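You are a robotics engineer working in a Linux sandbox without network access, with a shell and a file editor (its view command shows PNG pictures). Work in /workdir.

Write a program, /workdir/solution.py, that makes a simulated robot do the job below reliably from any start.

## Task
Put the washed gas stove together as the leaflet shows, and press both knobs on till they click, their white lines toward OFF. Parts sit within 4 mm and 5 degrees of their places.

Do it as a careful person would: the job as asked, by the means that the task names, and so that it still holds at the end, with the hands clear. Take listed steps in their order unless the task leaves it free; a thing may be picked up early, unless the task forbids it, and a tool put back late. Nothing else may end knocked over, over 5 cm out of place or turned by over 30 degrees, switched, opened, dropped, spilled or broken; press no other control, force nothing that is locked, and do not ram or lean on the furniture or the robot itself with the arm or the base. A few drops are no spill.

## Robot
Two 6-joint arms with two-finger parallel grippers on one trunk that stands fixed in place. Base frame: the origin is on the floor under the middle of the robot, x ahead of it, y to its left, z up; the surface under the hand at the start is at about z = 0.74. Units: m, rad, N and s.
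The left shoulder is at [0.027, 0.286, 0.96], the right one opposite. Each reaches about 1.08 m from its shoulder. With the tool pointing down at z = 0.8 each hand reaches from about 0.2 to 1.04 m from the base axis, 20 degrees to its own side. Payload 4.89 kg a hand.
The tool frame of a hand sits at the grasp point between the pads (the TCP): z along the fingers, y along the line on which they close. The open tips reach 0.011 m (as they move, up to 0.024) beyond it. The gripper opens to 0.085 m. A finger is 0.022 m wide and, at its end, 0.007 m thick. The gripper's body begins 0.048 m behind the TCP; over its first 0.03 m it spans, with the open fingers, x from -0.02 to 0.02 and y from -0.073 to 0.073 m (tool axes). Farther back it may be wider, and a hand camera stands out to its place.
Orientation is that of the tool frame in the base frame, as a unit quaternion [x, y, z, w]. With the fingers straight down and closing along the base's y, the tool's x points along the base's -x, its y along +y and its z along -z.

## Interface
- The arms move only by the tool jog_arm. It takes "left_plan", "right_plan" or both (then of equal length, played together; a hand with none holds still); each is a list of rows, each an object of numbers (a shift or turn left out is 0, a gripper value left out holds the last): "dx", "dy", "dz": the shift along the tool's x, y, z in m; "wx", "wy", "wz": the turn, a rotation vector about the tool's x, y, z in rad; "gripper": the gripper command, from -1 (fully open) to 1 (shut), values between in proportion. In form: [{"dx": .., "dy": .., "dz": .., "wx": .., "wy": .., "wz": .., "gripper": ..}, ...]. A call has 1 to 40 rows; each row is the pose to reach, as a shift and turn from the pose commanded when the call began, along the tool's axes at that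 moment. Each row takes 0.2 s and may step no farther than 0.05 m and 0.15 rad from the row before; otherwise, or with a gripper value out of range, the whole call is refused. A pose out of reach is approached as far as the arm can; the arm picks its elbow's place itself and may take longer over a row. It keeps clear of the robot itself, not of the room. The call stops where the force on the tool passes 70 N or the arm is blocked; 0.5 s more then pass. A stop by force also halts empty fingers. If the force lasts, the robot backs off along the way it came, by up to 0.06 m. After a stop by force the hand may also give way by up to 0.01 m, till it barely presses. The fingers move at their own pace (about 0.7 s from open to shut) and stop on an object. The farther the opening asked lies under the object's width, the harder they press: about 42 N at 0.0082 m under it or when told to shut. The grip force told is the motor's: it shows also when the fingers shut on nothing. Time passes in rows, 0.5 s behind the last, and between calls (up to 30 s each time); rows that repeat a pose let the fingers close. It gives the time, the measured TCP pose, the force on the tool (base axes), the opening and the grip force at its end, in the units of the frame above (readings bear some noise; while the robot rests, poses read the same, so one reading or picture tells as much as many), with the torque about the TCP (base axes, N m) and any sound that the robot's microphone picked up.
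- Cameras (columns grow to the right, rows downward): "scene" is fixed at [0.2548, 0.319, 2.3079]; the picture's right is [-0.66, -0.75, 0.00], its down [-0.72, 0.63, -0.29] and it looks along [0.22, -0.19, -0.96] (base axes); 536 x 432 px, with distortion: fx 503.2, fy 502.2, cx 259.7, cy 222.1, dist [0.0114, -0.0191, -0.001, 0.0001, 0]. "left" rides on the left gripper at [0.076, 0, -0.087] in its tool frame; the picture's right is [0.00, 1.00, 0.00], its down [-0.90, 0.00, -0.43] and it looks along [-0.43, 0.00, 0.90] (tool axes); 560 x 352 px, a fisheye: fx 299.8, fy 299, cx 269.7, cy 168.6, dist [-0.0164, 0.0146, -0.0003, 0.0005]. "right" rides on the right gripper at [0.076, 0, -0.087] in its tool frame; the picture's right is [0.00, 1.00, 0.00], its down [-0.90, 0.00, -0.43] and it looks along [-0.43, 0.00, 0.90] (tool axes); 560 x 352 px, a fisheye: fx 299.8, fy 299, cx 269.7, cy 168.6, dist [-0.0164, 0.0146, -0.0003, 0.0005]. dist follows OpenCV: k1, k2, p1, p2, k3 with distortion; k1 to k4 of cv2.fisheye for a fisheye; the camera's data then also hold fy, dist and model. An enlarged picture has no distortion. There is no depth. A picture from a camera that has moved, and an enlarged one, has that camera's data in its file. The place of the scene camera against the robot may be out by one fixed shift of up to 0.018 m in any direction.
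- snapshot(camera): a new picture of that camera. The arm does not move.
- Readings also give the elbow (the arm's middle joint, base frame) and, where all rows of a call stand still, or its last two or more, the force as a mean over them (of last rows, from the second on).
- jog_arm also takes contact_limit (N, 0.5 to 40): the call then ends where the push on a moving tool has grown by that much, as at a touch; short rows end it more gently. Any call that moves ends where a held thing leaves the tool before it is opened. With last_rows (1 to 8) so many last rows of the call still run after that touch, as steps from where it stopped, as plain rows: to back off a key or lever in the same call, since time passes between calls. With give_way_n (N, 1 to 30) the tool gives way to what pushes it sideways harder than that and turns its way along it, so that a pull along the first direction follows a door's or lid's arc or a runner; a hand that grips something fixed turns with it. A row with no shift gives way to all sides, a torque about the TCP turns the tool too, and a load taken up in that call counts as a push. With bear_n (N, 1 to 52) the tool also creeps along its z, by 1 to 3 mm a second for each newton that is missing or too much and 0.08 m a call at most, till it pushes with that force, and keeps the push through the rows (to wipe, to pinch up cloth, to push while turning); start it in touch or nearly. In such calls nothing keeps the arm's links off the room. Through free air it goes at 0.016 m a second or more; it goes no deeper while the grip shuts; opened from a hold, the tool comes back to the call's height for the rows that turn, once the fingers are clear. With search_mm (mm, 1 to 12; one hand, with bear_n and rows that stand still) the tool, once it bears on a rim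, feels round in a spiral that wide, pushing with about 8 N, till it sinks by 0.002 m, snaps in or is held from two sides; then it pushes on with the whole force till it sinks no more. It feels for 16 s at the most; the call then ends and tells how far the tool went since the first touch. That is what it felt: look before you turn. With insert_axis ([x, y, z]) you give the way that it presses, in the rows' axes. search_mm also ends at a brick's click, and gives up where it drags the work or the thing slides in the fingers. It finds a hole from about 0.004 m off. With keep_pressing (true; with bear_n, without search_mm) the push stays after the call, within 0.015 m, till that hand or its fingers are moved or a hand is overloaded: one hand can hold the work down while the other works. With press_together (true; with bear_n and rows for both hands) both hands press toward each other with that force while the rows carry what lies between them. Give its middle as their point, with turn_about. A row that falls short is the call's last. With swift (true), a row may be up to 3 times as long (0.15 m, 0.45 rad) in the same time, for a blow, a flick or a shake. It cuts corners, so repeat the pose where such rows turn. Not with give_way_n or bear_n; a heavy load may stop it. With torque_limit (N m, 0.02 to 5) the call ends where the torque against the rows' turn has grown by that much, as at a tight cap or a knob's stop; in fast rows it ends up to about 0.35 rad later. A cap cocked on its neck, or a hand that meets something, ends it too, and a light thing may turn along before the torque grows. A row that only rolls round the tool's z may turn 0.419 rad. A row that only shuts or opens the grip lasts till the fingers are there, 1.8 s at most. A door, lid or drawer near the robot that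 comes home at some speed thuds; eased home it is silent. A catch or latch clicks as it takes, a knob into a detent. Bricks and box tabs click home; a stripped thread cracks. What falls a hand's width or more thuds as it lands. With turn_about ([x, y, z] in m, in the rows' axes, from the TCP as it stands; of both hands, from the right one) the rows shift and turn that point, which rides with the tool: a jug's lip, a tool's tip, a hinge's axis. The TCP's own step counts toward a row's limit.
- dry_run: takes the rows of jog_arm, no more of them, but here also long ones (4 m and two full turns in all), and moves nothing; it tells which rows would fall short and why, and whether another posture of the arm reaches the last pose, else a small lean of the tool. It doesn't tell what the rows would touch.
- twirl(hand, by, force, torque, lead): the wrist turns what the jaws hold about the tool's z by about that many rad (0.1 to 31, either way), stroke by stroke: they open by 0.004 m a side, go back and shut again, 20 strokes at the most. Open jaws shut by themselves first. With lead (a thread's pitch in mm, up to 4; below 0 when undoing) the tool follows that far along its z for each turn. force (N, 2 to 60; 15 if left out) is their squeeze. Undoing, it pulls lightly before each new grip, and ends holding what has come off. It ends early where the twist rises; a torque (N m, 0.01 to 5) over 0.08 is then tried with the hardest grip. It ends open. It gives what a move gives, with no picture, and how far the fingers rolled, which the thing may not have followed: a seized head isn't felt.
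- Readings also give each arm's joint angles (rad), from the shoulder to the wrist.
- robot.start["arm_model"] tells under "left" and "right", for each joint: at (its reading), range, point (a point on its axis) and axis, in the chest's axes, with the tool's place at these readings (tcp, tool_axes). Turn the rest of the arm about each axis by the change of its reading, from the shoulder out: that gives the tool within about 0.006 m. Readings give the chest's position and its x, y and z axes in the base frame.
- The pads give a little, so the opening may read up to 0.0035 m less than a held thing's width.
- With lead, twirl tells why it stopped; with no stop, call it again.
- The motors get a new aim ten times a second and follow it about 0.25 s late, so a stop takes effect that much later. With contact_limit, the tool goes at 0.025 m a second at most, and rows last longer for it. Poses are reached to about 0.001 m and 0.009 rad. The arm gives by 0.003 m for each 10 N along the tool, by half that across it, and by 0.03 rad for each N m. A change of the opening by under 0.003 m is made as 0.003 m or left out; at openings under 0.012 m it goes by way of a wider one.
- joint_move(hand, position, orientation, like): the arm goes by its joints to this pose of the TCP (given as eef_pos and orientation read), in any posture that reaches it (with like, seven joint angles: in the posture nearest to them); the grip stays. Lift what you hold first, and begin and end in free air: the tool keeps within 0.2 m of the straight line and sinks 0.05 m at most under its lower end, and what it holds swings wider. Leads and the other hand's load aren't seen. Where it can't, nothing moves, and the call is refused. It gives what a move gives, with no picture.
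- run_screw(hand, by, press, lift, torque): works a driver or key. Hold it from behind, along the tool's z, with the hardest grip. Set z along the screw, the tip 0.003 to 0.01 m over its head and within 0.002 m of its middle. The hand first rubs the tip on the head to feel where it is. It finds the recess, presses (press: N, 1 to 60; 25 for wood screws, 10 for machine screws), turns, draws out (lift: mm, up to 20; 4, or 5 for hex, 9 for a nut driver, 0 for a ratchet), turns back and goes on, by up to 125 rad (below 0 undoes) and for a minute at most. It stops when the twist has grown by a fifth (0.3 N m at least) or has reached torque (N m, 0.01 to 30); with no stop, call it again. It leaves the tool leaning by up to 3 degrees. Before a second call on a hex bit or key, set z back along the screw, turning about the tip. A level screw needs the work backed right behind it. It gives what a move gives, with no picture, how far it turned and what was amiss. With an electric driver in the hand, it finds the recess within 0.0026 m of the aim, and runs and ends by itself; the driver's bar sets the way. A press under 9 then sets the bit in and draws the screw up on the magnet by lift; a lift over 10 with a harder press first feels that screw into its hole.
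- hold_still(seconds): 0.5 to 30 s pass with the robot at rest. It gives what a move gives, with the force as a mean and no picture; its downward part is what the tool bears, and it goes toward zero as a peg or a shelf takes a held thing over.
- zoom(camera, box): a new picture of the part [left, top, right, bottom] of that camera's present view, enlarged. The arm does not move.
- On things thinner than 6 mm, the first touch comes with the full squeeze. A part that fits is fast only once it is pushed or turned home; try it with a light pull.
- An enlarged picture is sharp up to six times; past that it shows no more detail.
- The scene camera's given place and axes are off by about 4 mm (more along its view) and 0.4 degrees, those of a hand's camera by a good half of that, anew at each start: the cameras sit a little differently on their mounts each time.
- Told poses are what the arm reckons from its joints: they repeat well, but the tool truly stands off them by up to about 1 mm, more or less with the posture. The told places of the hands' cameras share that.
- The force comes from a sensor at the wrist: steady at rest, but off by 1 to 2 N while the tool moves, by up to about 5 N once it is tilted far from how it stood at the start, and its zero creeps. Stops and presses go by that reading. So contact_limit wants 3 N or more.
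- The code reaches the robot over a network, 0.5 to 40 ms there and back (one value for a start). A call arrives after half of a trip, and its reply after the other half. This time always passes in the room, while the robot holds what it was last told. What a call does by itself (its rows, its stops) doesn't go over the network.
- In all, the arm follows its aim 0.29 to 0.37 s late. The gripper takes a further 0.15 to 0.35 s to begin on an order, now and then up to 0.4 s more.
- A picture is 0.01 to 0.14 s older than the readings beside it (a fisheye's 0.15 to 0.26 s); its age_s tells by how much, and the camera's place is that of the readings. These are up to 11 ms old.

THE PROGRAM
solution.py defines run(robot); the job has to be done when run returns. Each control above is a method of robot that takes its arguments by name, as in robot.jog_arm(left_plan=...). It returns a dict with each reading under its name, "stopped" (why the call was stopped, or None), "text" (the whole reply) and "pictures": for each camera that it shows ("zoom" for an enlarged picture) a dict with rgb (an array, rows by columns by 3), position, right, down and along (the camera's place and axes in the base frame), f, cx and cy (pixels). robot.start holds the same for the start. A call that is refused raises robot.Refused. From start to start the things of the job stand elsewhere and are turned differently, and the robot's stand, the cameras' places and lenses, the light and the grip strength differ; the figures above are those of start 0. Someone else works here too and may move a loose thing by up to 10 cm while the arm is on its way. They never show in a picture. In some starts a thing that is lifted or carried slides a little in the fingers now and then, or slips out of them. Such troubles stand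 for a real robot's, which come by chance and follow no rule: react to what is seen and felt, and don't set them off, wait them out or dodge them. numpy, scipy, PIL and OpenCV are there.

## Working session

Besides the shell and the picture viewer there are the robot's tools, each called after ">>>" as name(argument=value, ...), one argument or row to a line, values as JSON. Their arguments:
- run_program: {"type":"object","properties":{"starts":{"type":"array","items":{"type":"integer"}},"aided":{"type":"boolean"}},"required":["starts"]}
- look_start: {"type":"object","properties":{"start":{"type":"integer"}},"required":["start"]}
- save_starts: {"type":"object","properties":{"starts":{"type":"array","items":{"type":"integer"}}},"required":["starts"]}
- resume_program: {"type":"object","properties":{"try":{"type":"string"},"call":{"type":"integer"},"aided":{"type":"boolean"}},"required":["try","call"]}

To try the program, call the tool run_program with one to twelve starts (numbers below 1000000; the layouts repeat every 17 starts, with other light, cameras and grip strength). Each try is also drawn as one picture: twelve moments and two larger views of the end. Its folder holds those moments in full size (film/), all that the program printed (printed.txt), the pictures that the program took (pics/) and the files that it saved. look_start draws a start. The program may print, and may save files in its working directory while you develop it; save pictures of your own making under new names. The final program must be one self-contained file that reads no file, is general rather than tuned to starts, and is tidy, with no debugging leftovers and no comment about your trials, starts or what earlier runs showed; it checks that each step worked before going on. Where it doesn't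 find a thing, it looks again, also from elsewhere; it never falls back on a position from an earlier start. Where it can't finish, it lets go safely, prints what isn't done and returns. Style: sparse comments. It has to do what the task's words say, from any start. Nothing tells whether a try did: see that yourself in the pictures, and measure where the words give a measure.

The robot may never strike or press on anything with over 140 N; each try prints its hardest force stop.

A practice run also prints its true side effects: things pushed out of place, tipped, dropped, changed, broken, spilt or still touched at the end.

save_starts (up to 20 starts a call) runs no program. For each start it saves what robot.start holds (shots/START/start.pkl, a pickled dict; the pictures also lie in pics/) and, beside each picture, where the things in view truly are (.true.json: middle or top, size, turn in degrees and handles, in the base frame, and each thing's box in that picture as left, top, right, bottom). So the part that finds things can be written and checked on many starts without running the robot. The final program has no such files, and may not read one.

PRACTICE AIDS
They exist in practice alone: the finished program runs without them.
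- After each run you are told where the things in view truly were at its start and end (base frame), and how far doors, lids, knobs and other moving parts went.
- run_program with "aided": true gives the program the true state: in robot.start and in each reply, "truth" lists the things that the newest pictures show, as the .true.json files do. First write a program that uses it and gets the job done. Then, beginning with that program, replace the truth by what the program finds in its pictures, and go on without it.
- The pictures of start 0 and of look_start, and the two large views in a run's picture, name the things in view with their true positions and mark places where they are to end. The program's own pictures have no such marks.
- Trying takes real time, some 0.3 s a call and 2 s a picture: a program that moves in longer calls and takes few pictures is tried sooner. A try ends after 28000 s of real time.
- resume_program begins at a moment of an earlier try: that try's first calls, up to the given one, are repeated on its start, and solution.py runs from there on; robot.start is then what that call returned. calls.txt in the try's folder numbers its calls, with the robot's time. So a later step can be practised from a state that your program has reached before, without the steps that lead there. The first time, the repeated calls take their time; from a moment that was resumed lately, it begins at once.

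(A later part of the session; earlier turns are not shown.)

```bash
cd /workdir; for d in runs/030_*; do echo "== $d"; grep -E "!!|FOUND|laid|FINAL|END|DROP|Trace" $d/log.txt | cut -c1-140; done
```

```text
== runs/030_start12
[42 p19 102s] DROP large drip pan tilt 131 z 69
[52 p23 145s] FOUND large drip pan (524.5 241.1 748.0) tilt 0 err(0.5 0.1 0.0) tilt 0.0/0
[52 p23 145s] FINAL large drip pan 0 TRUE [0.524, 0.241, 0.748] tilt 0
[61 p23 176s] DROP small drip pan tilt 130 z 62
[71 p27 218s] FOUND small drip pan (503.2 -363.5 748.0) tilt 0 err(0.2 1.5 0.0) tilt 0.0/0
[71 p27 218s] FINAL small drip pan 0 TRUE [0.503, -0.365, 0.748] tilt 0
[71 p27 218s] END cpu 84
== runs/030_start9
[49 p21 118s] DROP large drip pan tilt 131 z 68
[59 p25 162s] FOUND large drip pan (521.2 396.7 747.7) tilt 179 err(0.2 28.7 -42.3) tilt 179.0/140
[69 p25 199s]   laid (744.1 588.3 799.1) lean 81
[79 p29 240s] FOUND large drip pan (825.4 438.2 747.3) tilt 179 err(-0.6 0.2 -0.7) tilt 178.9/180
[92 p29 276s]   laid (743.5 587.9 798.7) lean 82
[102 p33 317s] FOUND large drip pan (826.5 446.1 747.5) tilt 179 err(47.5 -160.9 -74.5) tilt 179.0/98
[115 p33 352s]   laid (744.5 587.7 799.6) lean 81
[125 p37 394s] FOUND large drip pan (767.7 616.0 748.0) tilt 0 err(-0.3 -0.0 0.0) tilt 0.0/0
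[125 p37 394s] FINAL large drip pan 3 TRUE [0.768, 0.616, 0.748] tilt 0
[135 p37 427s] DROP small drip pan tilt 131 z 60
[145 p41 467s] FOUND small drip pan (508.5 -345.0 748.0) tilt 0 err(-1.5 -0.0 0.0) tilt 0.0/0
[145 p41 467s] FINAL small drip pan 0 TRUE [0.51, -0.345, 0.748] tilt 0
[145 p41 467s] END cpu 158
```

```bash
cd /workdir; ls; ls runs | tail -20; wc -l src/*.py sol.py; sed -n '1,400p' runs/029_start233/log.txt | tail -5; grep -n "click" runs/029_start233/log.txt | head -20
```

```text
bak
build.sh
dev.sh
dev_collect.py
dev_drop.py
dev_off.py
dev_probe.py
dev_room.py
dev_spy.py
dev_toss.py
drop.sh
e1.py
e10.py
e11.py
e2.py
e3.py
e4.py
e5.py
e6.py
e7.py
e8.py
e9.py
ed.py
explib.py
meas.py
o1.txt
o2.txt
ortho.py
pics
runs
shots
show.sh
sol.py
solution.py
src
start0
t1.py
t10.py
t11.py
t12.py
t13.py
t14.py
t15.py
t16.py
t17.py
t18.py
t19.py
t2.py
t20.py
t21.py
t22.py
t23.py
t3.py
t4.py
t5.py
t6.py
t7.py
t8.py
t9.py
tools.py
toss.sh
v
025_start213
025_start214
025_start215
026_start211
027_start204
027_start205
027_start212
027_start213
028_start207
028_start208
028_start210
028_start216
028_start217
028_start218
028_start219
028_start220
029_start229
029_start233
030_start12
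030_start9
   282 src/a_geom.py
    56 src/b_shapes.py
   271 src/c_vision.py
   260 src/d_arm.py
   102 src/e_parts.py
   271 src/f_scene.py
   239 src/g_plan.py
   385 src/h_job.py
  1866 sol.py
  3732 total
[394 p93 831s]   confirm large pan support 0.84 (0.0 0.5 -0.0) (0.2 -0.0)
[399 p95 842s]   confirm small pan support 0.79 (-0.1 0.5 -0.2) (0.2 0.0)
[403 p97 847s]   confirm large burner's knob 0.60 (-0.6 -0.1 0.6) (0.2 0.7)
[407 p99 852s]   confirm small burner's knob 0.77 (-0.3 -0.1 0.5) (0.4 0.3)
[408 p99 856s] END cpu 194
94:[343 p80 716s] !! install Setback the small burner's knob did not click lastfit 0.73
```

```bash
cd /workdir; cat src/h_job.py
```

```text
# ---------------------------------------------------------------- job

TRIES_PER_PART = 12


class Job:
    def __init__(self, robot):
        self.left, self.right = self.arms = Arm(robot, "left"), Arm(robot, "right")
        self.scene = Scene()
        self.planner = Planner(self.scene)
        self.active = self.left
        self.stove_in_doubt = False

    # moving

    def go(self, arm, goal):
        if arm is not self.active:
            self.park()
            self.active = arm
        arm.move(*self.planner.route(arm, goal), speed=0.15 if arm.load else 0.22)

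    def park(self):
        self.go(self.active, rest_pose(self.active.outward))

    def withdraw(self, length=LOOK_HEIGHT):
        self.active.move(self.planner.retreat(self.active, length), speed=0.1)

    # looking

    def look_at(self, bodies, border=0.012):
        points = skin_of(bodies)[::3]
        return self.active.look(np.vstack([points + shift * border for shift in circle(4)]), 2)

    def look_twice(self, points, distance, border, hiders=()):
        """Two pictures of the points from different sides."""
        pictures = []
        for _ in range(2):
            arms = [self.active] if pictures else self.arms
            arm, frame = self.planner.viewpoint(arms, points, distance, hiders, pictures[0].eye if pictures else None)
            self.go(arm, frame)
            if self.planner.room(arm, frame, self.scene.bodies(), FULL_OPENING) > BERTH:
                arm.open(FULL_OPENING)
            pictures.append(arm.look(np.vstack([points + shift * border for shift in circle(4)]), 2))
        return pictures

    def close_pictures(self, part, frame):
        points = apply(frame, part.shape.skin[::len(part.shape.skin) // 80 + 1])
        points = points[distance_to(self.scene.bodies(part), points) > 0] + UP * 2 * MM
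        if len(points) < 10:
            raise Setback(f"the {part.name} cannot lie there")
        return self.look_twice(points, 0.14 + 1.3 * part.shape.reach, 0.025, self.scene.bodies(part))

    def survey(self, offset):
        pictures = []
        for arm, y, xs in ((self.right, -0.42, (0.56, 0.72, 0.88)), (self.left, 0.42, (0.56, 0.72, 0.88)),
                           (self.left, 0, (0.76, 0.56))):
            for x in xs:
                frame = arm.in_reach(pose((x + offset, y - offset * np.sign(y), SURVEY_HEIGHT), pointing(0)))
                if self.planner.room(arm, frame, self.scene.bodies()) < BERTH:
                    continue
                self.go(arm, frame)
                arm.open(FULL_OPENING)
                below = np.r_[frame[:2, 3], TABLE]
                pictures += [arm.look([below + (dx, side * dy, 0) for dx in (-0.12, 0.2) for dy in (-0.06, 0.33)], 4)
                             for side in (1, -1)]
        return pictures

    def locate_stove(self):
        pictures = []
        for offset in (0, -0.06):
            pictures += self.survey(offset)
            if self.scene.stove is not None and self.scene.fit_stove(pictures, self.scene.stove):
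                return pictures
            if self.scene.find_stove(pictures):
                return pictures
        raise Setback("the stove was not found")

    def begin(self):
        for arm in self.arms:
            arm.open(FULL_OPENING)
            arm.move(raised(arm.aim, max(SURVEY_HEIGHT - arm.aim[2, 3], 0)), rest_pose(arm.outward))
        for arm in self.arms:
            for ahead in (0.06, 0.16, 0.26):
                self.go(arm, shifted(rest_pose(arm.outward), (ahead, 0, 0)))
                if arm.calibrate():
                    break
        pictures = self.locate_stove()
        for y in (0, -0.1, 0.15):
            self.go(self.left, pose((0.58, y, SURVEY_HEIGHT), pointing(0, 45 * DEG)))
            corners = [(x, y + side, z) for x, z in ((0.83, TABLE), (1.1, 1.05)) for side in (-0.36, 0.36)]
            if self.scene.find_leaflet(self.left.look(corners)):
                break
        doubtful = self.scene.take_stock(pictures)
        self.scene.find_wall(pictures)
        self.adopt(doubtful)
        self.scene.find_wall(pictures)
        self.scene.pair_knobs()
        self.scene.map_table()

    def adopt(self, sightings):
        """Looks at each sighting from close by and takes the part and attitude that fit it best."""
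        scene = self.scene
        while True:
            sightings = [(part, frame) for part, frame in sightings
                         if part.pose is None and scene.has_room_for(part, frame, 8 * MM)]
            if not sightings:
                return
            first, place = sightings[0]
            middles = np.array([apply(frame, part.shape.middle) for part, frame in sightings])
            here = np.linalg.norm(middles - middles[0], axis=1) < 0.7 * first.shape.reach
            rivals, sightings = list(itertools.compress(sightings, here)), list(itertools.compress(sightings, ~here))
            try:
                pictures = self.close_pictures(first, place)
            except Setback:
                continue
            matches = [(part, scene.triangulate(part, frame, pictures[0], pictures)) for part, frame in rivals[:12]]
            part, match = max(matches, key=lambda entry: entry[1].score)
            # Of attitudes that fit about as well, the one that accounts for more edges is right.
            match = max((rival for other, rival in matches if other is part and rival.score > match.score - 0.2),
                        key=lambda rival: (rival.score - 0.25) * rival.count)
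            if match.score > LIKELY and scene.has_room_for(part, match.pose):
                part.pose = match.pose

    def search(self, part):
        """Looks for a part round its last place, then farther and farther from there."""
        scene = self.scene
        places = [] if part.pose is None else [np.r_[part.middle[:2], TABLE]]
        places += sorted(scene.tiles, key=lambda tile: np.linalg.norm(tile - (places + scene.tiles)[0]))
        part.pose, looked = None, 0
        for place in places:
            try:
                pictures = self.look_twice(place + UP * 0.03 + circle(8) * 0.05, 0.33, 0.06 + part.shape.reach)
            except Setback:
                continue
            looked += 1
            scene.forget_moved(pictures)
            self.adopt(scene.sightings(pictures, around(place, 0.16)))
            if part.pose is not None:
                return
        raise (Lost if looked > len(places) / 2 else Setback)(f"the {part.name} was not found")

    # handling

    def plan_for(self, part, arms, to_seat=True):
        plan = self.planner.fitting(part, arms) if to_seat and tilt_of(part.pose) < 40 * DEG else None
        return plan or self.planner.righting(part, arms)

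    def pick_up(self, part, plan):
        """Checks the part's place once more and grips it; returns the plan as it then stands."""
        arm = plan.arm
        if stands_on_table(part.pose):
            self.go(arm, arm.in_reach(backed(plan.pick, LOOK_HEIGHT)))
            arm.open(plan.grip.opening)
            match = self.scene.examine(part, part.pose, [self.look_at([part.body])], 4)
            if match.score < LIKELY:
                raise Setback(f"the {part.name} is not where it was")
            part.pose = match.pose
            plan = self.plan_for(part, [arm], plan.place is not None)
            if not plan:
                raise Setback(f"no grip on the {part.name}")
        before = backed(plan.pick, 0.045)
        self.go(arm, before)
        arm.open(plan.grip.opening)
        arm.settle(before)
        if arm.feel(plan.pick):
            raise Setback(f"touched something on the way to the {part.name}")
        arm.shut()
        if arm.width < 1.2 * MM or abs(arm.width - plan.grip.width) > 4.5 * MM:
            arm.open(plan.grip.opening)
            raise Setback(f"missed the {part.name}")
        arm.load, arm.load_pose = part, inverse(arm.tool) @ part.pose
        part.latched = part.shape is not KNOB
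        return plan

    def measure_load(self):
        arm = self.active
        part, tool = arm.load, arm.tool
        picture = self.look_at([(part.shape, tool @ arm.load_pose)], 0.008)
        best = Match(None)
        for spread in ((2, 1.5, 2, 2, 3, 2), (6, 2, 6, 4, 10, 4), (10, 2, 10, 6, 25, 8)):
            match = fit([(part.shape, pose())], tool @ arm.load_pose, [picture], spread, axes=tool[:3, :3],
                        rounds=3, tries=3000)
            best = match if match.score > best.score + 0.03 else best
            if best.score > SURE:
                break
        if best.score < 0.4:
            raise Setback(f"the {part.name} is not seen in the fingers")
        arm.load_pose = inverse(tool) @ best.pose

    def sight_seat(self, plan):
        """The seat's pose as the camera of the loaded hand sees it."""
        arm, stove = plan.arm, self.scene.stove
        part, stack = arm.load, self.scene.stack_at(arm.load.seat)
        mates = [stack[0]] if len(stack) < 3 else [stack[-1], stack[-2]] if part.round else [stack[1], stack[-2]]
        views = self.planner.views_past_load(arm, plan.place, moved(mates[:1], stove), part.depth + 0.02)
        for view, span in zip(views, (3, 5, 8)):
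            self.go(arm, view)
            picture = self.look_at(moved(mates[:1], stove))
            for mate in mates:
                others = moved([body for body in stack if body is not mate], stove) + arm.bodies(arm.tool)[2:]
                match = fit([mate], stove, [picture], (span, span, 0, 0, 0, 0), others)
                if match.score > LIKELY and match.count > 30:
                    return match.pose @ part.seat
        self.stove_in_doubt = True
        raise Setback(f"the seat of the {part.name} is not seen")

    def levelled(self, target):
        """The tool pose that puts the load on the target with the least turning."""
        arm = self.active
        held = arm.aim @ arm.load_pose
        if arm.load.round:
            turn = unit(np.cross(held[:3, 2], UP)) * tilt_of(held)
            target = pose(target[:3, 3], rot(turn) @ held[:3, :3])
        else:
            target = min(target @ arm.load.spins, key=lambda frame: angle_between(frame, held))
        return target @ inverse(arm.load_pose)

    def insert(self, plan, target):
        arm, part = plan.arm, plan.arm.load
        obstacles, clear = self.scene.bodies(part), part.depth + 0.007
        self.go(arm, raised(shifted(plan.place, (target - self.scene.stove @ part.seat)[:3, 3]), clear))
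        for shift in np.vstack([np.zeros((2, 3)), circle(4) * 2 * MM]):
            self.measure_load()
            goal = shifted(self.levelled(target), shift)
            stops = [z for z in np.arange(-1.5 * MM, part.slack, 0.5 * MM)
                     if clearance(arm.bodies(raised(goal, z), plan.grip.opening)[:2], obstacles) > 0.3 * MM]
            if not stops or not arm.reaches(np.array([goal, raised(goal, clear)]), 0.005).all():
                raise Setback(f"the {part.name} sits badly in the fingers")
            arm.settle(raised(goal, clear))
            touched, deep_enough = arm.feel(raised(goal, stops[0]), 4.0), goal[2, 3] + part.slack
            if touched and arm.tool[2, 3] > deep_enough and plan.grip.central:
                arm.bear_down(10, search_mm=3)
                arm.ease_off()
            if not touched or arm.tool[2, 3] < deep_enough:
                return
            arm.move(raised(goal, clear), speed=0.05)
        raise Setback(f"the {part.name} does not go in")

    def press(self):
        """Bears down harder and harder till the knob clicks."""
        arm = self.active
        for force in (14, 26, 38, 52):
            if not arm.heard_click():
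                arm.bear_down(force)
        arm.ease_off()
        return arm.heard_click()

    def check_seated(self, part, target):
        match = self.scene.confirm(part, target, [self.look_at([(part.shape, target)])])
        if match.score < LIKELY or not part.sits_on(match.pose, target):
            match = self.scene.confirm(part, target, self.close_pictures(part, target))
        if match.score < LIKELY or not part.sits_on(match.pose, target):
            raise Setback(f"the {part.name} does not sit right")
        part.pose = upright(*match.pose[:2, 3], target[2, 3], yaw_of(match.pose))

    def let_go(self, opening):
        arm = self.active
        arm.load.pose = arm.tool @ arm.load_pose
        arm.open(opening)

    def lay_down(self, opening):
        arm, part = self.active, self.active.load
        for _, tool in self.planner.ways_down(arm, part, inverse(arm.load_pose), opening):
            place = self.planner.laying(arm, part, tool, opening)
            if place is not None:
                break
        else:
            raise Setback(f"no place for the {part.name}")
        self.go(arm, raised(place, 0.03))
        arm.feel(raised(place, -1 * MM), 4.0)
        self.let_go(opening)
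        # Straight back first: a part that leans on the fingers would be lifted with them.
        arm.move(arm.in_reach(backed(arm.aim, 0.06), 0.005), speed=0.04)

    def make_room(self, part):
        """Carries away a loose part that hems this one in."""
        neighbours = [(clearance([other.body], [part.body], 0.1), other) for other in self.scene.parts
                      if other is not part and not other.fitted and other.pose is not None]
        self.planner.keep_clear = [part.middle]
        for room, other in sorted(neighbours, key=lambda entry: entry[0] - 0.5 * entry[1].shape.height):
            plan = room < 0.1 and self.planner.righting(other, self.arms)
            if plan:
                with contextlib.suppress(Setback):
                    self.lay_down(self.pick_up(other, plan).grip.opening)
                self.recover(other)
                return
        raise Setback(f"no grip on the {part.name}")

    def install(self, part):
        self.planner.keep_clear = []
        plan = self.plan_for(part, self.arms)
        if not plan:
            self.make_room(part)
            return
        plan = self.pick_up(part, plan)
        if plan.place is None:
            self.lay_down(plan.grip.opening)
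            self.search(part)
            return
        target = self.sight_seat(plan)
        plan.arm.sounds = ""
        self.insert(plan, target)
        part.latched = part.shape is not KNOB or self.press()
        self.let_go(plan.grip.opening)
        self.withdraw()
        if not part.latched:
            raise Setback(f"the {part.name} did not click")
        self.check_seated(part, target)
        part.fitted = True

    def free_hand(self):
        self.withdraw(0.045)
        if self.active.load:
            self.lay_down(self.active.width + 0.014)

    def recover(self, part):
        self.free_hand()
        if self.stove_in_doubt:
            self.stove_in_doubt = False
            self.locate_stove()
        self.search(part)
        part.fitted = part.latched and part.sits_on(part.pose, self.scene.stove @ part.seat)

    def fit_part(self, part):
        setback = None
        for attempt in range(TRIES_PER_PART):
            self.planner.variety = 0.6 * max(attempt - 1, 0)
            try:
                if setback or part.pose is None:
                    self.recover(part)
                setback = None
                if not part.fitted:
                    self.install(part)
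            except Setback as trouble:
                setback = trouble
            if part.fitted:
                return
        raise Lost(setback or f"the {part.name} could not be stood up")

    def review(self):
        """Looks at the outermost parts once more and marks those that were knocked out of place."""
        for part in self.scene.parts[6:]:
            left_at = part.pose
            match = self.scene.confirm(part, left_at, self.close_pictures(part, left_at))
            if match.score < LIKELY or not part.sits_on(match.pose, left_at, 1.5):
                part.fitted = False
                self.search(part)
                part.fitted = part.sits_on(part.pose, left_at, 1.5)

    def assemble(self):
        for _ in range(3):
            for part in self.scene.parts:
                if not part.fitted:
                    self.fit_part(part)
            self.review()
            if all(part.fitted for part in self.scene.parts):
                return

    def clear_away(self):
        """Sets down what is still held and takes the hand out of the way."""
        arm = self.active
        with contextlib.suppress(Setback):
            if arm.load:
                self.free_hand()
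        with contextlib.suppress(Setback):
            if arm.load:
                arm.feel(raised(arm.aim, TABLE - skin_of(arm.bodies(arm.aim))[:, 2].min()), 4.0)
                self.let_go(arm.width + 0.014)
                self.withdraw()
        with contextlib.suppress(Setback):
            self.park()


def run(robot):
    job = Job(robot)
    try:
        job.begin()
        job.assemble()
    except Exception as trouble:
        print(f"Stopped: {trouble}.")
    job.clear_away()
    left_over = [part.name for part in job.scene.parts if not part.fitted]
    print(f"Not fitted: {', '.join(left_over)}." if left_over else "The stove is put together.")
```

```bash
cd /workdir; sed -n '80,130p' runs/029_start233/log.txt; sed -n '325,395p' runs/029_start233/calls.txt | cut -c1-220
```

```text
[293 p74 625s] PICK large burner's knob left cost 3.1/0.8 roll (-4.4 157.2) w 9.9 fit 0.76 err(0.5 -0.6 -1.0) tilt 0.0/0 dyaw -0.5 off (-0.3 0.2 0.2)
[296 p75 637s]   seat 0.70 n388 (-0.3 -0.3 0.0) view (-25.0 0.3 36.2)
[298 p76 639s]   load 0.74 n353 shift (0.1 0.1 -0.5) turn (0.1 0.3 -0.0) err(-0.3 -0.1 -0.4) tilt 0.4/0 dyaw -0.4
[303 p76 645s]   feel True (0.2 -0.5 13.5) [ 0.8  0.  -1.4]
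[303 p76 645s]   inserted (-0.1 -0.5 12.0)
[306 p76 652s] SOUND heard snap
[310 p76 656s]   press True [-2.  3.  3.]
[313 p77 660s]   check 0.85 n373 (0.6 -0.2 0.5) (-0.1 -0.6 0.4) err(0.2 -0.9 -0.5) tilt 0.6/0 dyaw 0.3
[325 p78 686s] PICK small burner's knob right cost 1.0/0.0 roll (78.3 18.6) w 9.9 fit 0.81 err(0.0 -0.1 -1.0) tilt 0.0/0 dyaw -0.2 off (-0.4 -0.5 0.0)
[327 p79 692s]   seat 0.81 n372 (-0.0 2.2 0.0) view (24.9 -0.1 35.9)
[329 p80 694s]   load 0.73 n342 shift (0.8 -0.3 -0.4) turn (0.2 0.1 -0.1) err(-0.2 -0.2 -0.5) tilt 0.3/0 dyaw -0.0
[334 p80 700s]   feel True (-0.7 0.4 13.1) [-0.1  0.2 -0.4]
[334 p80 700s]   inserted (-0.5 0.3 11.6)
[341 p80 712s]   press False [ 0. -0. -0.]
[343 p80 716s] !! install Setback the small burner's knob did not click lastfit 0.73
[349 p82 725s]   confirm small burner's knob 0.74 (-2.2 -0.6 0.8) (0.4 2.3)
[349 p82 725s]   cands 2 ['sknob 0.74 (626.3 -87.2 824.8) t0', 'sknob 0.74 (626.2 -87.3 824.6) t3'] cpu 188
[353 p84 760s]   close (626.2 -87.4 825.3) sknob 0.60 t1;
[353 p84 760s] FOUND small burner's knob (626.3 -87.4 825.0) tilt 1 err(0.3 0.6 -1.0) tilt 1.4/0 dyaw 0.9
[358 p84 770s] PICK small burner's knob right cost 0.2/0.0 roll (16.7 18.6) w 9.9 fit 0.58 err(0.3 0.6 -1.0) tilt 1.4/0 dyaw -0.1 off (-0.6 -0.3 -0.1)
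[360 p85 773s]   seat 0.83 n370 (-0.6 1.9 0.0) view (25.2 0.1 35.9)
[362 p86 775s]   load 0.81 n307 shift (0.1 -0.2 -0.6) turn (-0.2 -1.2 -0.7) err(-0.1 -0.4 -0.0) tilt 1.1/1 dyaw 0.5
[367 p86 782s]   feel True (0.2 0.2 2.9) [-0.5 -0.6 -0.2]
[367 p86 782s]   inserted (0.2 0.4 1.4)
[370 p86 788s] SOUND heard snap
[374 p86 792s]   press True [-0. -0.  2.]
[377 p87 796s]   check 0.80 n360 (0.4 0.1 -0.3) (-0.2 0.2 -0.2) err(0.7 -0.3 -1.3) tilt 0.3/0 dyaw 0.6
[383 p89 808s]   confirm large burner cap 0.86 (0.4 -0.0 0.6) (0.9 -0.0)
[389 p91 820s]   confirm small burner cap 0.72 (-0.2 -0.3 0.4) (1.6 0.0)
[394 p93 831s]   confirm large pan support 0.84 (0.0 0.5 -0.0) (0.2 -0.0)
[399 p95 842s]   confirm small pan support 0.79 (-0.1 0.5 -0.2) (0.2 0.0)
[403 p97 847s]   confirm large burner's knob 0.60 (-0.6 -0.1 0.6) (0.2 0.7)
[407 p99 852s]   confirm small burner's knob 0.77 (-0.3 -0.1 0.5) (0.4 0.3)
[408 p99 856s] END cpu 194
325 686.5 s jog_arm
326 692.5 s jog_arm
327 692.5 s zoom
328 694.4 s jog_arm
329 694.4 s zoom
330 695.9 s jog_arm
331 696.9 s jog_arm
332 697.9 s jog_arm
333 698.9 s jog_arm
334 700.3 s jog_arm
335 702.5 s jog_arm
336 704.7 s jog_arm
337 706.9 s jog_arm
338 709.1 s jog_arm
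339 710.1 s jog_arm
340 711.1 s jog_arm
341 712.1 s jog_arm
342 713.5 s jog_arm
343 716.0 s jog_arm
344 718.2 s jog_arm
345 720.8 s jog_arm
346 722.9 s jog_arm
347 722.9 s zoom
348 725.4 s jog_arm
349 725.4 s zoom
350 757.8 s jog_arm
351 757.8 s zoom
352 759.9 s jog_arm
353 759.9 s zoom
354 763.7 s jog_arm
355 765.3 s jog_arm
356 766.5 s jog_arm
357 769.1 s jog_arm
358 770.3 s jog_arm
359 773.2 s jog_arm
360 773.2 s zoom
361 775.2 s jog_arm
362 775.2 s zoom
363 776.6 s jog_arm
364 777.6 s jog_arm
365 778.6 s jog_arm
366 779.7 s jog_arm
367 781.5 s jog_arm
368 783.7 s jog_arm
369 785.9 s jog_arm
370 788.1 s jog_arm
371 789.1 s jog_arm
372 790.1 s jog_arm
373 791.1 s jog_arm
374 792.1 s jog_arm
375 793.5 s jog_arm
376 796.0 s jog_arm
377 796.0 s zoom
378 799.8 s jog_arm
379 804.1 s jog_arm
380 805.7 s jog_arm
381 805.7 s zoom
382 807.8 s jog_arm
383 807.8 s zoom
384 812.1 s jog_arm
385 816.2 s jog_arm
386 817.6 s jog_arm
387 817.6 s zoom
388 819.7 s jog_arm
389 819.7 s zoom
390 824.1 s jog_arm
391 828.2 s jog_arm
392 828.2 s zoom
393 830.8 s jog_arm
394 830.8 s zoom
395 835.4 s jog_arm
```

```bash
cd /workdir; cat src/d_arm.py src/e_parts.py; cat dev_spy.py
```

```text
# ---------------------------------------------------------------- arms

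FULL_OPENING = 0.085
GIVE = 0.3 * MM  # How far the arm yields to each newton.


class Setback(Exception):
    """A step did not go as planned; the caller looks again and retries."""


class Lost(Exception):
    """Retrying will not help."""


def tip_of(width):
    """How far the fingertips reach beyond the TCP at this opening."""
    return np.sqrt(0.0567 ** 2 - (width / 2 - 0.0055) ** 2) - 0.0323


def pad_boxes(width):
    half, tip = width / 2 / MM, tip_of(width) / MM
    return [((-11, 11), (s * half, s * (half + 7)), (tip - 37.5, tip)) for s in (1, -1)]


def hand_shape(width):
    half, tip = width / 2 / MM, tip_of(width) / MM
    boxes = pad_boxes(width)
    for s in (1, -1):
        boxes += [((-8, 8), (s * (half + 7), s * (half + 14.5)), (tip - 50, tip - 7)),
                  ((-19, 19), (s * half, s * (half + 18)), (tip - 62, tip - 39)),
                  ((-15, 15), (s * half, s * min(half + 42, 73)), (tip - 62, tip - 44))]
    boxes += [((-20, 20), (-70, 70), (-78, -46)), ((-40, 40), (-62, 62), (-110, -66)),
              ((-45, 45), (-45, 45), (-200, -110))]
    return Shape(boxes=boxes)


CAMERA_HOUSING = Shape(boxes=[((40, 98), (-22, 22), (-130, -78))])


def pointing(yaw, lean=0.0):
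    """Tool axes with the camera behind heading yaw and the fingers leaning ahead by lean."""
    return rot(UP * yaw) @ rot((0, -lean, 0)) @ np.diag([-1.0, 1.0, -1.0])


class Arm:
    def __init__(self, robot, side):
        self.robot, self.side = robot, side
        self.outward = 1 if side == "left" else -1
        self.reading = robot.start
        self.aim = self.tool
        self.lens = robot.start["pictures"][side]
        self.lens_turn = np.array([self.lens[k] for k in ("right", "down", "along")]) @ self.aim[:3, :3]
        self.lens_at = apply(inverse(self.aim), np.array(self.lens["position"]))
        self.lens_error = np.zeros(3)
        self.load = self.load_pose = None
        self.sounds = ""
        self._shapes = {}
        model = robot.start["arm_model"][side]
        point, axis = np.array(model["point"]), np.array(model["axis"])
        down = np.array(model["tool_axes"][2])
        self.shoulder = point[0] + robot.start["chest position"]
        self.tool_length = (np.array(model["tcp"]) - point[5]) @ down
        wrist = model["tcp"] - self.tool_length * down
        self.side_step = (wrist - point[0]) @ axis[1]
        self.wrist_length = np.linalg.norm(wrist - point[5])
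        self.upper, self.fore = (np.linalg.norm(np.cross(point[b] - point[a], axis[1])) for a, b in ((1, 3), (3, 4)))
        self.bend_range, self.roll_range = model["range"][4][1], model["range"][6][1]

    @property
    def tool(self):
        return pose(self.reading[self.side + "_eef_pos"],
                    Rotation.from_quat(self.reading[self.side + "_orientation"]).as_matrix())

    @property
    def width(self):
        return float(self.reading[self.side + "_width"])

    def shape(self, width=None):
        key = round((self.width if width is None else width) / MM)
        if key not in self._shapes:
            self._shapes[key] = hand_shape(key * MM)
        return self._shapes[key]

    def bodies(self, frame, width=None):
        load = [(self.load.shape, frame @ self.load_pose)] if self.load else []
        return [(self.shape(width), frame), (CAMERA_HOUSING, frame)] + load

    def posture(self, frames):
        """Spare reach, last joint's angle, wrist axis and wrist joints' places for tool poses."""
        down = frames[..., :3, 2]
        wrist = frames[..., :3, 3] - self.tool_length * down
        way = wrist - self.shoulder
        span = np.maximum(np.hypot(way[..., 0], way[..., 1]), 0.2)
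        heading = np.arctan2(way[..., 1], way[..., 0]) - np.arcsin(self.side_step / span)
        across = np.stack([-np.sin(heading), np.cos(heading), 0 * heading], -1)
        axis = unit(np.cross(down, across))
        middle = wrist - self.wrist_length * axis
        forearm_end = middle - self.side_step * across
        stretch = np.linalg.norm(forearm_end - self.shoulder, axis=-1)
        elbow = (self.fore ** 2 + stretch ** 2 - self.upper ** 2) / (2 * self.fore * stretch)
        bend = (np.arccos((forearm_end - self.shoulder)[..., 2] / stretch) + np.arccos(np.clip(elbow, -1, 1))
                + np.arctan2(axis[..., 2], np.cross(axis, across)[..., 2]))
        spare = np.min([self.upper + self.fore - stretch, stretch - 0.24, 0.2 * (self.bend_range - bend),
                        0.6 * (0.88 - np.abs((down * across).sum(-1)))], 0)
        roll = np.arctan2((frames[..., :3, 1] * axis).sum(-1), -(frames[..., :3, 0] * axis).sum(-1))
        return spare, roll, axis, np.stack([wrist, middle, forearm_end], -2)

    def reaches(self, frames, margin=0.012):
        spare, roll = self.posture(frames)[:2]
        return (spare > margin) & (np.abs(roll) < self.roll_range - 0.08)

    def in_reach(self, frame, margin=0.02):
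        """The pose, moved toward or away from the shoulder as far as needed to be within reach."""
        inward = unit((self.shoulder - frame[:3, 3]) * (1, 1, 0))
        frames = np.array([shifted(frame, inward * step) for step in sorted(np.arange(-40, 41) * 0.005, key=abs)])
        return frames[np.argmax(self.posture(frames)[0] > margin)]

    def rolled(self, position, down, roll):
        """The tool pose with the fingers along down and the last joint at roll."""
        frame = pose(position)
        frame[:3, 2] = down
        frame[:3, 0] = -rot(down * roll) @ self.posture(frame)[2]
        frame[:3, 1] = np.cross(down, frame[:3, 0])
        return frame

    def blend(self, a, b, share):
        """A pose on the way from a to b on which the last joint turns evenly, inside its range."""
        mix = a * (1 - share) + b * share
        return self.rolled(mix[:3, 3], unit(mix[:3, 2]), self.posture(a)[1] * (1 - share) + self.posture(b)[1] * share)

    def call(self, rows, **options):
        try:
            self.reading = self.robot.jog_arm(**{self.side + "_plan": rows}, **options)
        except self.robot.Refused as refusal:
            raise Setback(f"move refused: {refusal}")
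        self.sounds += str(self.reading.get("heard", ""))
        stop = self.reading["stopped"]
        if stop:
            self.aim = self.tool
        if self.load and ((stop and "left the tool" in stop) or self.width < 0.0012):
            part, self.load = self.load, None
            part.pose = self.tool @ self.load_pose
            raise Setback(f"the {part.name} slipped out of the fingers")
        return stop

    def row(self, frame):
        step = inverse(self.aim) @ frame
        return dict(zip(("dx", "dy", "dz", "wx", "wy", "wz"), map(float, np.r_[step[:3, 3], rotvec(step[:3, :3])])))

    def follow(self, frames, **options):
        """Runs poses as rows. True if a touch ended them early."""
        frames = list(frames)
        while frames:
            rows = []
            for frame in frames[:40]:
                row = self.row(frame)
                if rows and np.linalg.norm([row["wx"], row["wy"], row["wz"]]) > 2.2:
                    break
                rows.append(row)
            stop = self.call(rows, **options)
            if stop:
                if "contact_limit" in options and "as much as was asked" in stop:
                    return True
                raise Setback(f"{self.side} arm stopped: {stop}")
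            self.aim, frames = frames[len(rows) - 1], frames[len(rows):]
        if gap(self.aim, self.tool) > 0.01 or angle_between(self.aim, self.tool) > 0.06:
            self.aim = self.tool
            raise Setback(f"the {self.side} arm fell short")
        self.aim = between(self.aim, self.tool, 0.3)
        return False

    def move(self, *goals, speed=0.2, **options):
        """Goes through the goals, easing in and out at each, and comes to rest."""
        frames, last = [], self.aim
        for goal in goals:
            marks = [self.blend(last, goal, share) for share in np.linspace(0, 1, 9)]
            turn = max(map(angle_between, marks, marks[1:])) * 8
            cruise = max(gap(last, goal) / (speed * 0.2), turn / 0.11)
            if cruise > 0.002:
                steps = np.ones(int(cruise) + 1)
                if cruise > 0.3 and "contact_limit" not in options:
                    steps = np.r_[0.3, 0.7, steps[1:], 0.7, 0.3]
                frames += [self.blend(last, goal, share) for share in np.cumsum(steps) / steps.sum()]
            last = goal
        return self.follow(frames + [last] * (1 if "contact_limit" in options else 2), **options)

    def feel(self, goal, force=5.0):
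        """Moves slowly and stops at a touch. True if it touched."""
        return self.move(goal, speed=0.05, contact_limit=force)

    def settle(self, goal):
        """Nudges the tool till it reads within a fraction of a millimetre of the goal."""
        self.move(goal)
        for _ in range(3):
            if flat_gap(self.tool, goal) < 0.35 * MM:
                break
            self.aim = between(self.aim, self.tool, 0.4)
            self.follow([goal, goal])

    def bear_down(self, force, **options):
        self.call([{}] * 8, bear_n=force, insert_axis=[float(v) for v in -self.aim[2, :3]], **options)

    def ease_off(self):
        """Rises till the tool hardly bears on anything."""
        for _ in range(5):
            self.aim = self.tool
            push = self.reading[self.side + "_wrist_force"][2]
            if push < 6:
                break
            self.call([self.row(raised(self.aim, 0.7 * GIVE * push))] * 2)

    def open(self, width):
        self.load = None
        if abs(width - self.width) > 0.002:
            self.call([{"gripper": float(np.clip(1 - 2 * width / FULL_OPENING, -1, 1))}])

    def shut(self):
        self.call([{"gripper": 1.0}])

    def heard_click(self):
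        return "snap" in self.sounds or "click" in self.sounds

    def eye_at(self, frame):
        return apply(frame, self.lens_at + self.lens_error)

    def pixels(self, frame, points):
        """Where points lie in the whole fisheye picture with the tool at frame."""
        x, y, z = ((apply(inverse(frame), points) - self.lens_at) @ self.lens_turn.T).T
        off = np.hypot(x, y) + 1e-9
        bend = self.lens["f"] * np.arctan2(off, z) / off
        return np.c_[self.lens["cx"] + x * bend, self.lens["cy"] + y * bend]

    @property
    def picture_size(self):
        return np.array(np.shape(self.lens["rgb"])[1::-1])

    def look(self, points, border=12):
        """An enlarged picture of the part of the view that holds these points."""
        tool = self.tool
        pixels = self.pixels(tool, np.array(points))
        low, high = pixels.min(0) - border, pixels.max(0) + border
        low, high = np.clip(low, 0, self.picture_size - 40), np.clip(high, 40, self.picture_size)
        size = np.minimum(np.maximum(high - low, max(110, 0.6 * (high - low).max())), self.picture_size)
        low = np.clip((low + high - size) / 2, 0, self.picture_size - size)
        reply = self.robot.zoom(camera=self.side, box=[int(v) for v in np.r_[low, low + size]])
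        return Picture(reply["pictures"]["zoom"], tool[:3, :3] @ self.lens_error, [(self.shape(), tool)])

    def calibrate(self):
        """Finds how far the camera sits off its told place, from the open pads that it sees."""
        pads, tool = Shape(boxes=pad_boxes(self.width)), self.tool
        picture = self.look(apply(tool, pads.skin))
        picture.hand = []
        match = fit([(pads, pose())], tool, [picture], (3, 3, 4, 0, 0, 0), axes=tool[:3, :3], tries=4000)
        error = -apply(inverse(tool), match.pose[:3, 3])
        good = match.score > 0.3 and np.linalg.norm(self.lens_error + error) < 12 * MM
        if good:
            self.lens_error = self.lens_error + error
        return good



# ---------------------------------------------------------------- parts

class Grip:
    """A tool pose in a part's frame: the pads on the point at (mm), the tips depth past it but above floor."""

    def __init__(self, at, width, opening, depth, floor=None, yaw=0, lean=0, bank=0, aside=0, cost=0.0):
        turn = rot(UP * yaw * DEG) @ rot((bank * DEG, 0, 0)) @ pointing(0, lean * DEG)
        if floor is not None:
            depth = min(depth, (at[2] - floor - 11 * abs(np.sin(lean * DEG))) / np.cos(lean * DEG))
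        self.width, self.opening = width * MM, opening * MM
        self.frame = pose(np.array(at) * MM + turn @ (aside * MM, 0, depth * MM - tip_of(self.width)), turn)
        self.cost = cost + min(abs(lean), 40) / 10
        self.central = np.hypot(*at[:2]) < 1  # Only then can the part be pushed without tipping in the fingers.
        self.least_tilt = None


class Part:
    """A loose part. seat is its pose in the stove's frame, turns its symmetry.

    It sinks by depth (mm) into its seat and may be let go of slack above it. grips are for
    fitting it, side_grips for standing it up again; it may be laid down at one of tilts (degrees).
    """

    def __init__(self, name, shape, seat, turns, depth, slack, grips, side_grips, tilts=range(0, 181, 5)):
        self.name, self.shape, self.seat, self.grips, self.side_grips = name, shape, seat, grips, side_grips
        self.spins, self.round = spins(turns), shape.core is shape
        self.side_spins = spins(4 if turns == 4 else 24)
        self.depth, self.slack, self.tilts = depth * MM, slack * MM, np.array(tilts) * DEG
        self.pose, self.fitted = None, False
        self.latched = shape is not KNOB

    @property
    def body(self):
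        return self.shape, self.pose

    @property
    def middle(self):
        return apply(self.pose, self.shape.middle)

    def sits_on(self, frame, target, leeway=1.0):
        off = inverse(target) @ frame
        twist = 0 if self.round else wrap(yaw_of(off), 2 * np.pi / len(self.spins))
        errors = np.hypot(*off[:2, 3]) / 2.8 / MM, off[2, 3] / 2.2 / MM, tilt_of(off) / 2.5 / DEG, twist / 3.5 / DEG
        return np.abs(errors).max() < leeway


LEANS = (0, 8, 16, 24)
EITHER_LEAN = LEANS + (-8, -16)
JETS = [(jet_shape(r), pose(np.array([x, 18, 68]) * MM)) for x, r in ((-117.5, 11), (117.5, 8))]
SPINDLES = [(SPINDLE, pose(np.array([x, -111, 68]) * MM)) for x in (-53, 53)]


def seat_on(body, height):
    return raised(body[1], height * MM - body[1][2, 3])


def from_all_sides(at, width, depth, yaw=0, cost=0):
    return [Grip(at, width, width + 14, depth, yaw=yaw, lean=lean, aside=aside, cost=cost + abs(aside) / 5)
            for lean in range(-176, 177, 8) for aside in (0, 6, -6)]


def by_the_faces(radius, height):
    return [Grip((0, 0, height / 2), height, height + 12, depth, bank=90, cost=4) for depth in (4, -radius / 3)]


def burner_parts(size, jet, pan, hole, r, bore, stem, throat, cap, support, inner):
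    def across(radius, height, z, depth, floor):
        return ([Grip((0, 0, z), 2 * radius, 2 * radius + 14, depth, floor, lean=lean) for lean in LEANS],
                from_all_sides((0, 0, z), 2 * radius, 4) + by_the_faces(radius, height))

    wall = [Grip((0, side * (pan - 2), 10), 3, 16, 5.5, 3.5, lean=lean, bank=-11 * side)
            for side in (1, -1) for lean in LEANS[:2]]
    flank = from_all_sides((0, (pan + hole) / 2 - 2, 3), pan - hole - 3, 5)
    bar, post = (inner + 12) / np.sqrt(2), (support - 1) / np.sqrt(2)
    bars = [Grip((bar, bar, 57), 4.7, 20, 8, 46, yaw, lean, cost=cost)
            for yaw, cost in ((45, 0), (225, 0.8)) for lean in EITHER_LEAN]
    hoop = from_all_sides((0, support - 3, 4), 6, 6)
    posts = [grip for yaw in (45, 225) for grip in from_all_sides((post, post, 32), 4.7, 8, yaw, 4)]
    kinds = [("drip pan", pan_shape(pan, hole), 68, 24, 18, 3, wall, flank),
             ("burner base", base_shape(r, bore, stem), 72, 24, 14, 8, *across(r, 26, 20, 9, 8)),
             ("flame ring", ring_shape(r, throat), 91, 24, 7, 4, *across(r, 18, 11.5, 4, 5)),
             ("burner cap", cap_shape(cap, throat - 0.5), 102, 24, 7, 4.5, *across(cap, 16, 10, 4.3, 3.5)),
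             ("pan support", support_shape(support, inner), 68, 4, 16, 3, bars,
              hoop + posts, (0, 5, 10, 15, 20, 25, 30, 35, 106, 180))]
    return [Part(f"{size} {name}", shape, seat_on(jet, z), *rest) for name, shape, z, *rest in kinds]


def knob_parts():
    grips = [Grip((0, 0, 23.5), 9.6, 24, 5, 18.5, yaw, lean) for yaw in (90, 270) for lean in EITHER_LEAN]
    grips += [Grip((0, 0, 10), 36, 50, 6, 3, yaw, lean, cost=1.5) for yaw in range(0, 360, 30) for lean in LEANS]
    side_grips = from_all_sides((0, 0, 9), 36, 6) + by_the_faces(18, 28)
    return [Part(f"{size} burner's knob", KNOB, seat_on(spindle, 70), 1, 16, 13, grips, side_grips)
            for size, spindle in zip(("large", "small"), SPINDLES)]


def all_parts():
    """The parts in the leaflet's order."""
    large = burner_parts("large", JETS[0], 68, 20, 30, 11.5, 20, 15, 26, 75.5, 34.4)
    small = burner_parts("small", JETS[1], 56, 17, 23, 8.5, 17, 8, 19, 63.5, 27.4)
    return [part for pair in zip(large, small) for part in pair] + knob_parts()


import pickle as _pk, time as _time, sys as _sys
class Spy:
    def __init__(s, robot): s.r=robot; s.start=robot.start; s.Refused=robot.Refused; s.truth={}; s.n=0; s.np=0; s.t=0; s.note(robot.start)
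    def note(s, rep):
        kn=[t for t in rep.get('truth',[]) or [] if 'knob' in t['name']]
        for t in rep.get('truth',[]) or []:
            if 'knob' not in t['name']: s.truth[t['name']]=t
        if kn: s.knobs=kn
        s.t=rep.get('time',s.t)
        return rep
    def __getattr__(s,k):
        def f(**a):
            s.n+=1; s.np+=k=='zoom'
            s.last=s.note(getattr(s.r,k)(**a))
            if s.last.get('stopped') and 'as much as was asked' not in s.last['stopped']: log('STOP',s.last['stopped'][:120],[np.round(s.last[h+'_eef_pos'],3) for h in ('left','right') if h+'_plan' in a])
            for key in s.last:
                if 'sound' in key or 'hear' in key: log('SOUND',key,s.last[key])
            return s.last
        return f
SPY=None
def log(*a):
    with open('log.txt','a') as f: print('[%d p%d %.0fs]'%(SPY.n,SPY.np,SPY.t),*a,file=f)
def tru(part):
    c=getattr(SPY,'knobs',[]) if part.shape is KNOB else [SPY.truth[part.name]] if part.name in SPY.truth else []
    return ' '.join('TRUE %s tilt %s'%(t['centre'],t['tilt']) for t in c)
def mm(v): return '('+' '.join('%.1f'%x for x in np.array(v)*1000)+')'
def dg(v): return '('+' '.join('%.1f'%x for x in np.array(v)/DEG)+')'
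def err(part,frame):
    mid=apply(frame,part.shape.middle)
    c=getattr(SPY,'knobs',[]) if part.shape is KNOB else [SPY.truth[part.name]] if part.name in SPY.truth else []
    if not c: return ''
    t=min(c,key=lambda t:np.linalg.norm(mid-t['centre']))
    return 'err'+mm(mid-t['centre'])+' tilt %.1f/%s'%(tilt_of(frame)/DEG,t['tilt'])+('' if part.round else ' dyaw %.1f'%(wrap(yaw_of(frame)-t['yaw']*DEG,2*np.pi/len(part.spins))/DEG))
FITS=[]
_fit=fit
def fit(bodies,start,pictures,*a,**k):
    m=_fit(bodies,start,pictures,*a,**k); FITS.append((m,start)); del FITS[:-5]; return m
JOB=None
def dump():
    j=JOB
    if j is None: return
    sc=j.scene
    _pk.dump(dict(poses=[p.pose for p in sc.parts],seats=[0 if p.fitted else None for p in sc.parts],scene={k:getattr(sc,k) for k in ('stove','leaflet','wall','spots','tiles')},active=j.active.side,
      arms=[dict(aim=a.aim,reading={k:v for k,v in a.reading.items() if k.startswith(a.side)},load=a.load and sc.parts.index(a.load),load_pose=a.load_pose,lens_error=a.lens_error) for a in j.arms]),open('state_%d.pkl'%SPY.n,'wb'))
_init=Job.__init__
def _i(j,r):
    global JOB
    _init(j,r); JOB=j
Job.__init__=_i
def hook(cls,name):
    def deco(after):
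        orig=getattr(cls,name)
        def f(self,*a,**k):
            try: r=orig(self,*a,**k)
            except Setback as e:
                if not getattr(e,'told',0): e.told=1; dump(); log('!!',name,type(e).__name__,e,'lastfit %.2f'%FITS[-1][0].score if FITS else '')
                raise
            after(self,r,*a); return r
        setattr(cls,name,f)
    return deco
@hook(Job,'begin')
def _(j,r):
    sc=j.scene; log('begin',[mm(a.lens_error) for a in j.arms],'stove',mm(sc.stove[:2,3]),dg([yaw_of(sc.stove)]),'leaf',sc.leaflet is not None and mm(sc.leaflet[:2,3]),'wall %.3f'%sc.wall,'missing',[p.name for p in sc.parts if p.pose is None],'cpu %.0f'%_time.process_time())
@hook(Job,'pick_up')
def _(j,p,part,*a):
    log('PICK',part.name,p.arm.side,'cost %.1f/%.1f'%(p.cost,p.grip.cost),'roll',dg([p.arm.posture(p.pick)[1],p.arm.posture(p.pick if p.place is None else p.place)[1]]),'w %.1f'%(p.arm.width*1000),'fit %.2f'%FITS[-1][0].score,err(part,part.pose),'off',mm(p.arm.tool[:3,3]-p.pick[:3,3]))
@hook(Job,'sight_seat')
def _(j,t,plan):
    arm=plan.arm; seat=arm.load.seat
    log('  seat %.2f n%d'%(FITS[-1][0].score,FITS[-1][0].count),mm((t-j.scene.stove@seat)[:3,3]),'view',mm(arm.aim[:3,3]-plan.place[:3,3]))
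@hook(Job,'measure_load')
def _(j,r):
    arm=j.active; m,s=FITS[-1]; T=arm.tool; sh=arm.load.shape
    log('  load %.2f n%d'%(m.score,m.count),'shift',mm((apply(m.pose,sh.middle)-apply(s,sh.middle))@T[:3,:3]),'turn',dg(rotvec(m.pose[:3,:3]@s[:3,:3].T)@T[:3,:3]),err(arm.load,m.pose))
@hook(Arm,'feel')
def _(arm,r,goal,*a):
    if r or arm.load: log('  feel',r,mm(arm.tool[:3,3]-goal[:3,3]),np.round(arm.reading[arm.side+'_wrist_force'],1))
@hook(Job,'insert')
def _(j,r,plan,target): log('  inserted',mm((plan.arm.tool@plan.arm.load_pose-target)[:3,3]))
RIV=None
@hook(Job,'close_pictures')
def _(j,r,*a):
    global RIV; flush(); RIV=[]
@hook(Scene,'triangulate')
def _(sc,m,part,*a):
    if RIV is not None: RIV.append((m.score,part,m.pose))
def flush():
    global RIV
    if RIV:
        RIV.sort(key=lambda e:-e[0]); seen=[]
        for s,p,f in RIV:
            if not any(q is p and abs(tilt_of(f)-tilt_of(g))<0.15 for _,q,g in seen): seen.append((s,p,f))
        log('  close',mm(apply(RIV[0][2],RIV[0][1].shape.middle)),' '.join('%s %.2f t%.0f;'%(p.name[:1]+p.name.split()[-1],s,tilt_of(f)/DEG) for s,p,f in seen[:3]))
    RIV=None
@hook(Job,'adopt')
def _(j,r,*a): flush()
@hook(Job,'lay_down')
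def _(j,r,*a): log('  laid',mm(j.active.tool[:3,3]),'lean %.0f'%(180-tilt_of(j.active.tool)/DEG))
@hook(Job,'press')
def _(j,r): log('  press',r,np.round(j.active.reading[j.active.side+'_wrist_force']))
@hook(Job,'review')
def _(j,r): flush()
@hook(Job,'go')
def _(*a): pass
@hook(Job,'look_twice')
def _(*a): pass
@hook(Job,'install')
def _(j,r,part): pass
@hook(Job,'recover')
def _(j,r,part): pass
@hook(Job,'plan_for')
def _(j,r,part,*a): pass
@hook(Scene,'candidates')
def _(sc,r,finders,*a):
    if len(finders)>1: log('  cands',len(r),['%s %.2f %s t%.0f'%(p.name[:1]+p.name.split()[-1],m.score,mm(apply(m.pose,p.shape.middle)),tilt_of(m.pose)/DEG) for p,m in r[:2]],'cpu %.0f'%_time.process_time())
@hook(Job,'check_seated')
def _(j,r,part,target):
    flush(); m,s=FITS[-1]; log('  check %.2f n%d'%(m.score,m.count),mm((m.pose-target)[:3,3]),dg(rotvec(m.pose[:3,:3]@target[:3,:3].T)),err(part,m.pose))
@hook(Job,'search')
def _(j,r,part,*a): log('FOUND',part.name,mm(part.middle),'tilt %.0f'%(tilt_of(part.pose)/DEG),err(part,part.pose))
_run=run
def run(robot):
    global SPY
    SPY=Spy(robot); _run(SPY); log('END cpu %.0f'%_time.process_time())
@hook(Job,'make_room')
def _(j,r,part): log('FINAL made room for',part.name)
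@hook(Scene,'confirm')
def _(sc,m,part,frame,pics):
    if len(pics)>1: o=inverse(frame)@m.pose; log('  confirm',part.name,'%.2f'%m.score,mm(o[:3,3]),dg([tilt_of(o),yaw_of(o)]))
```

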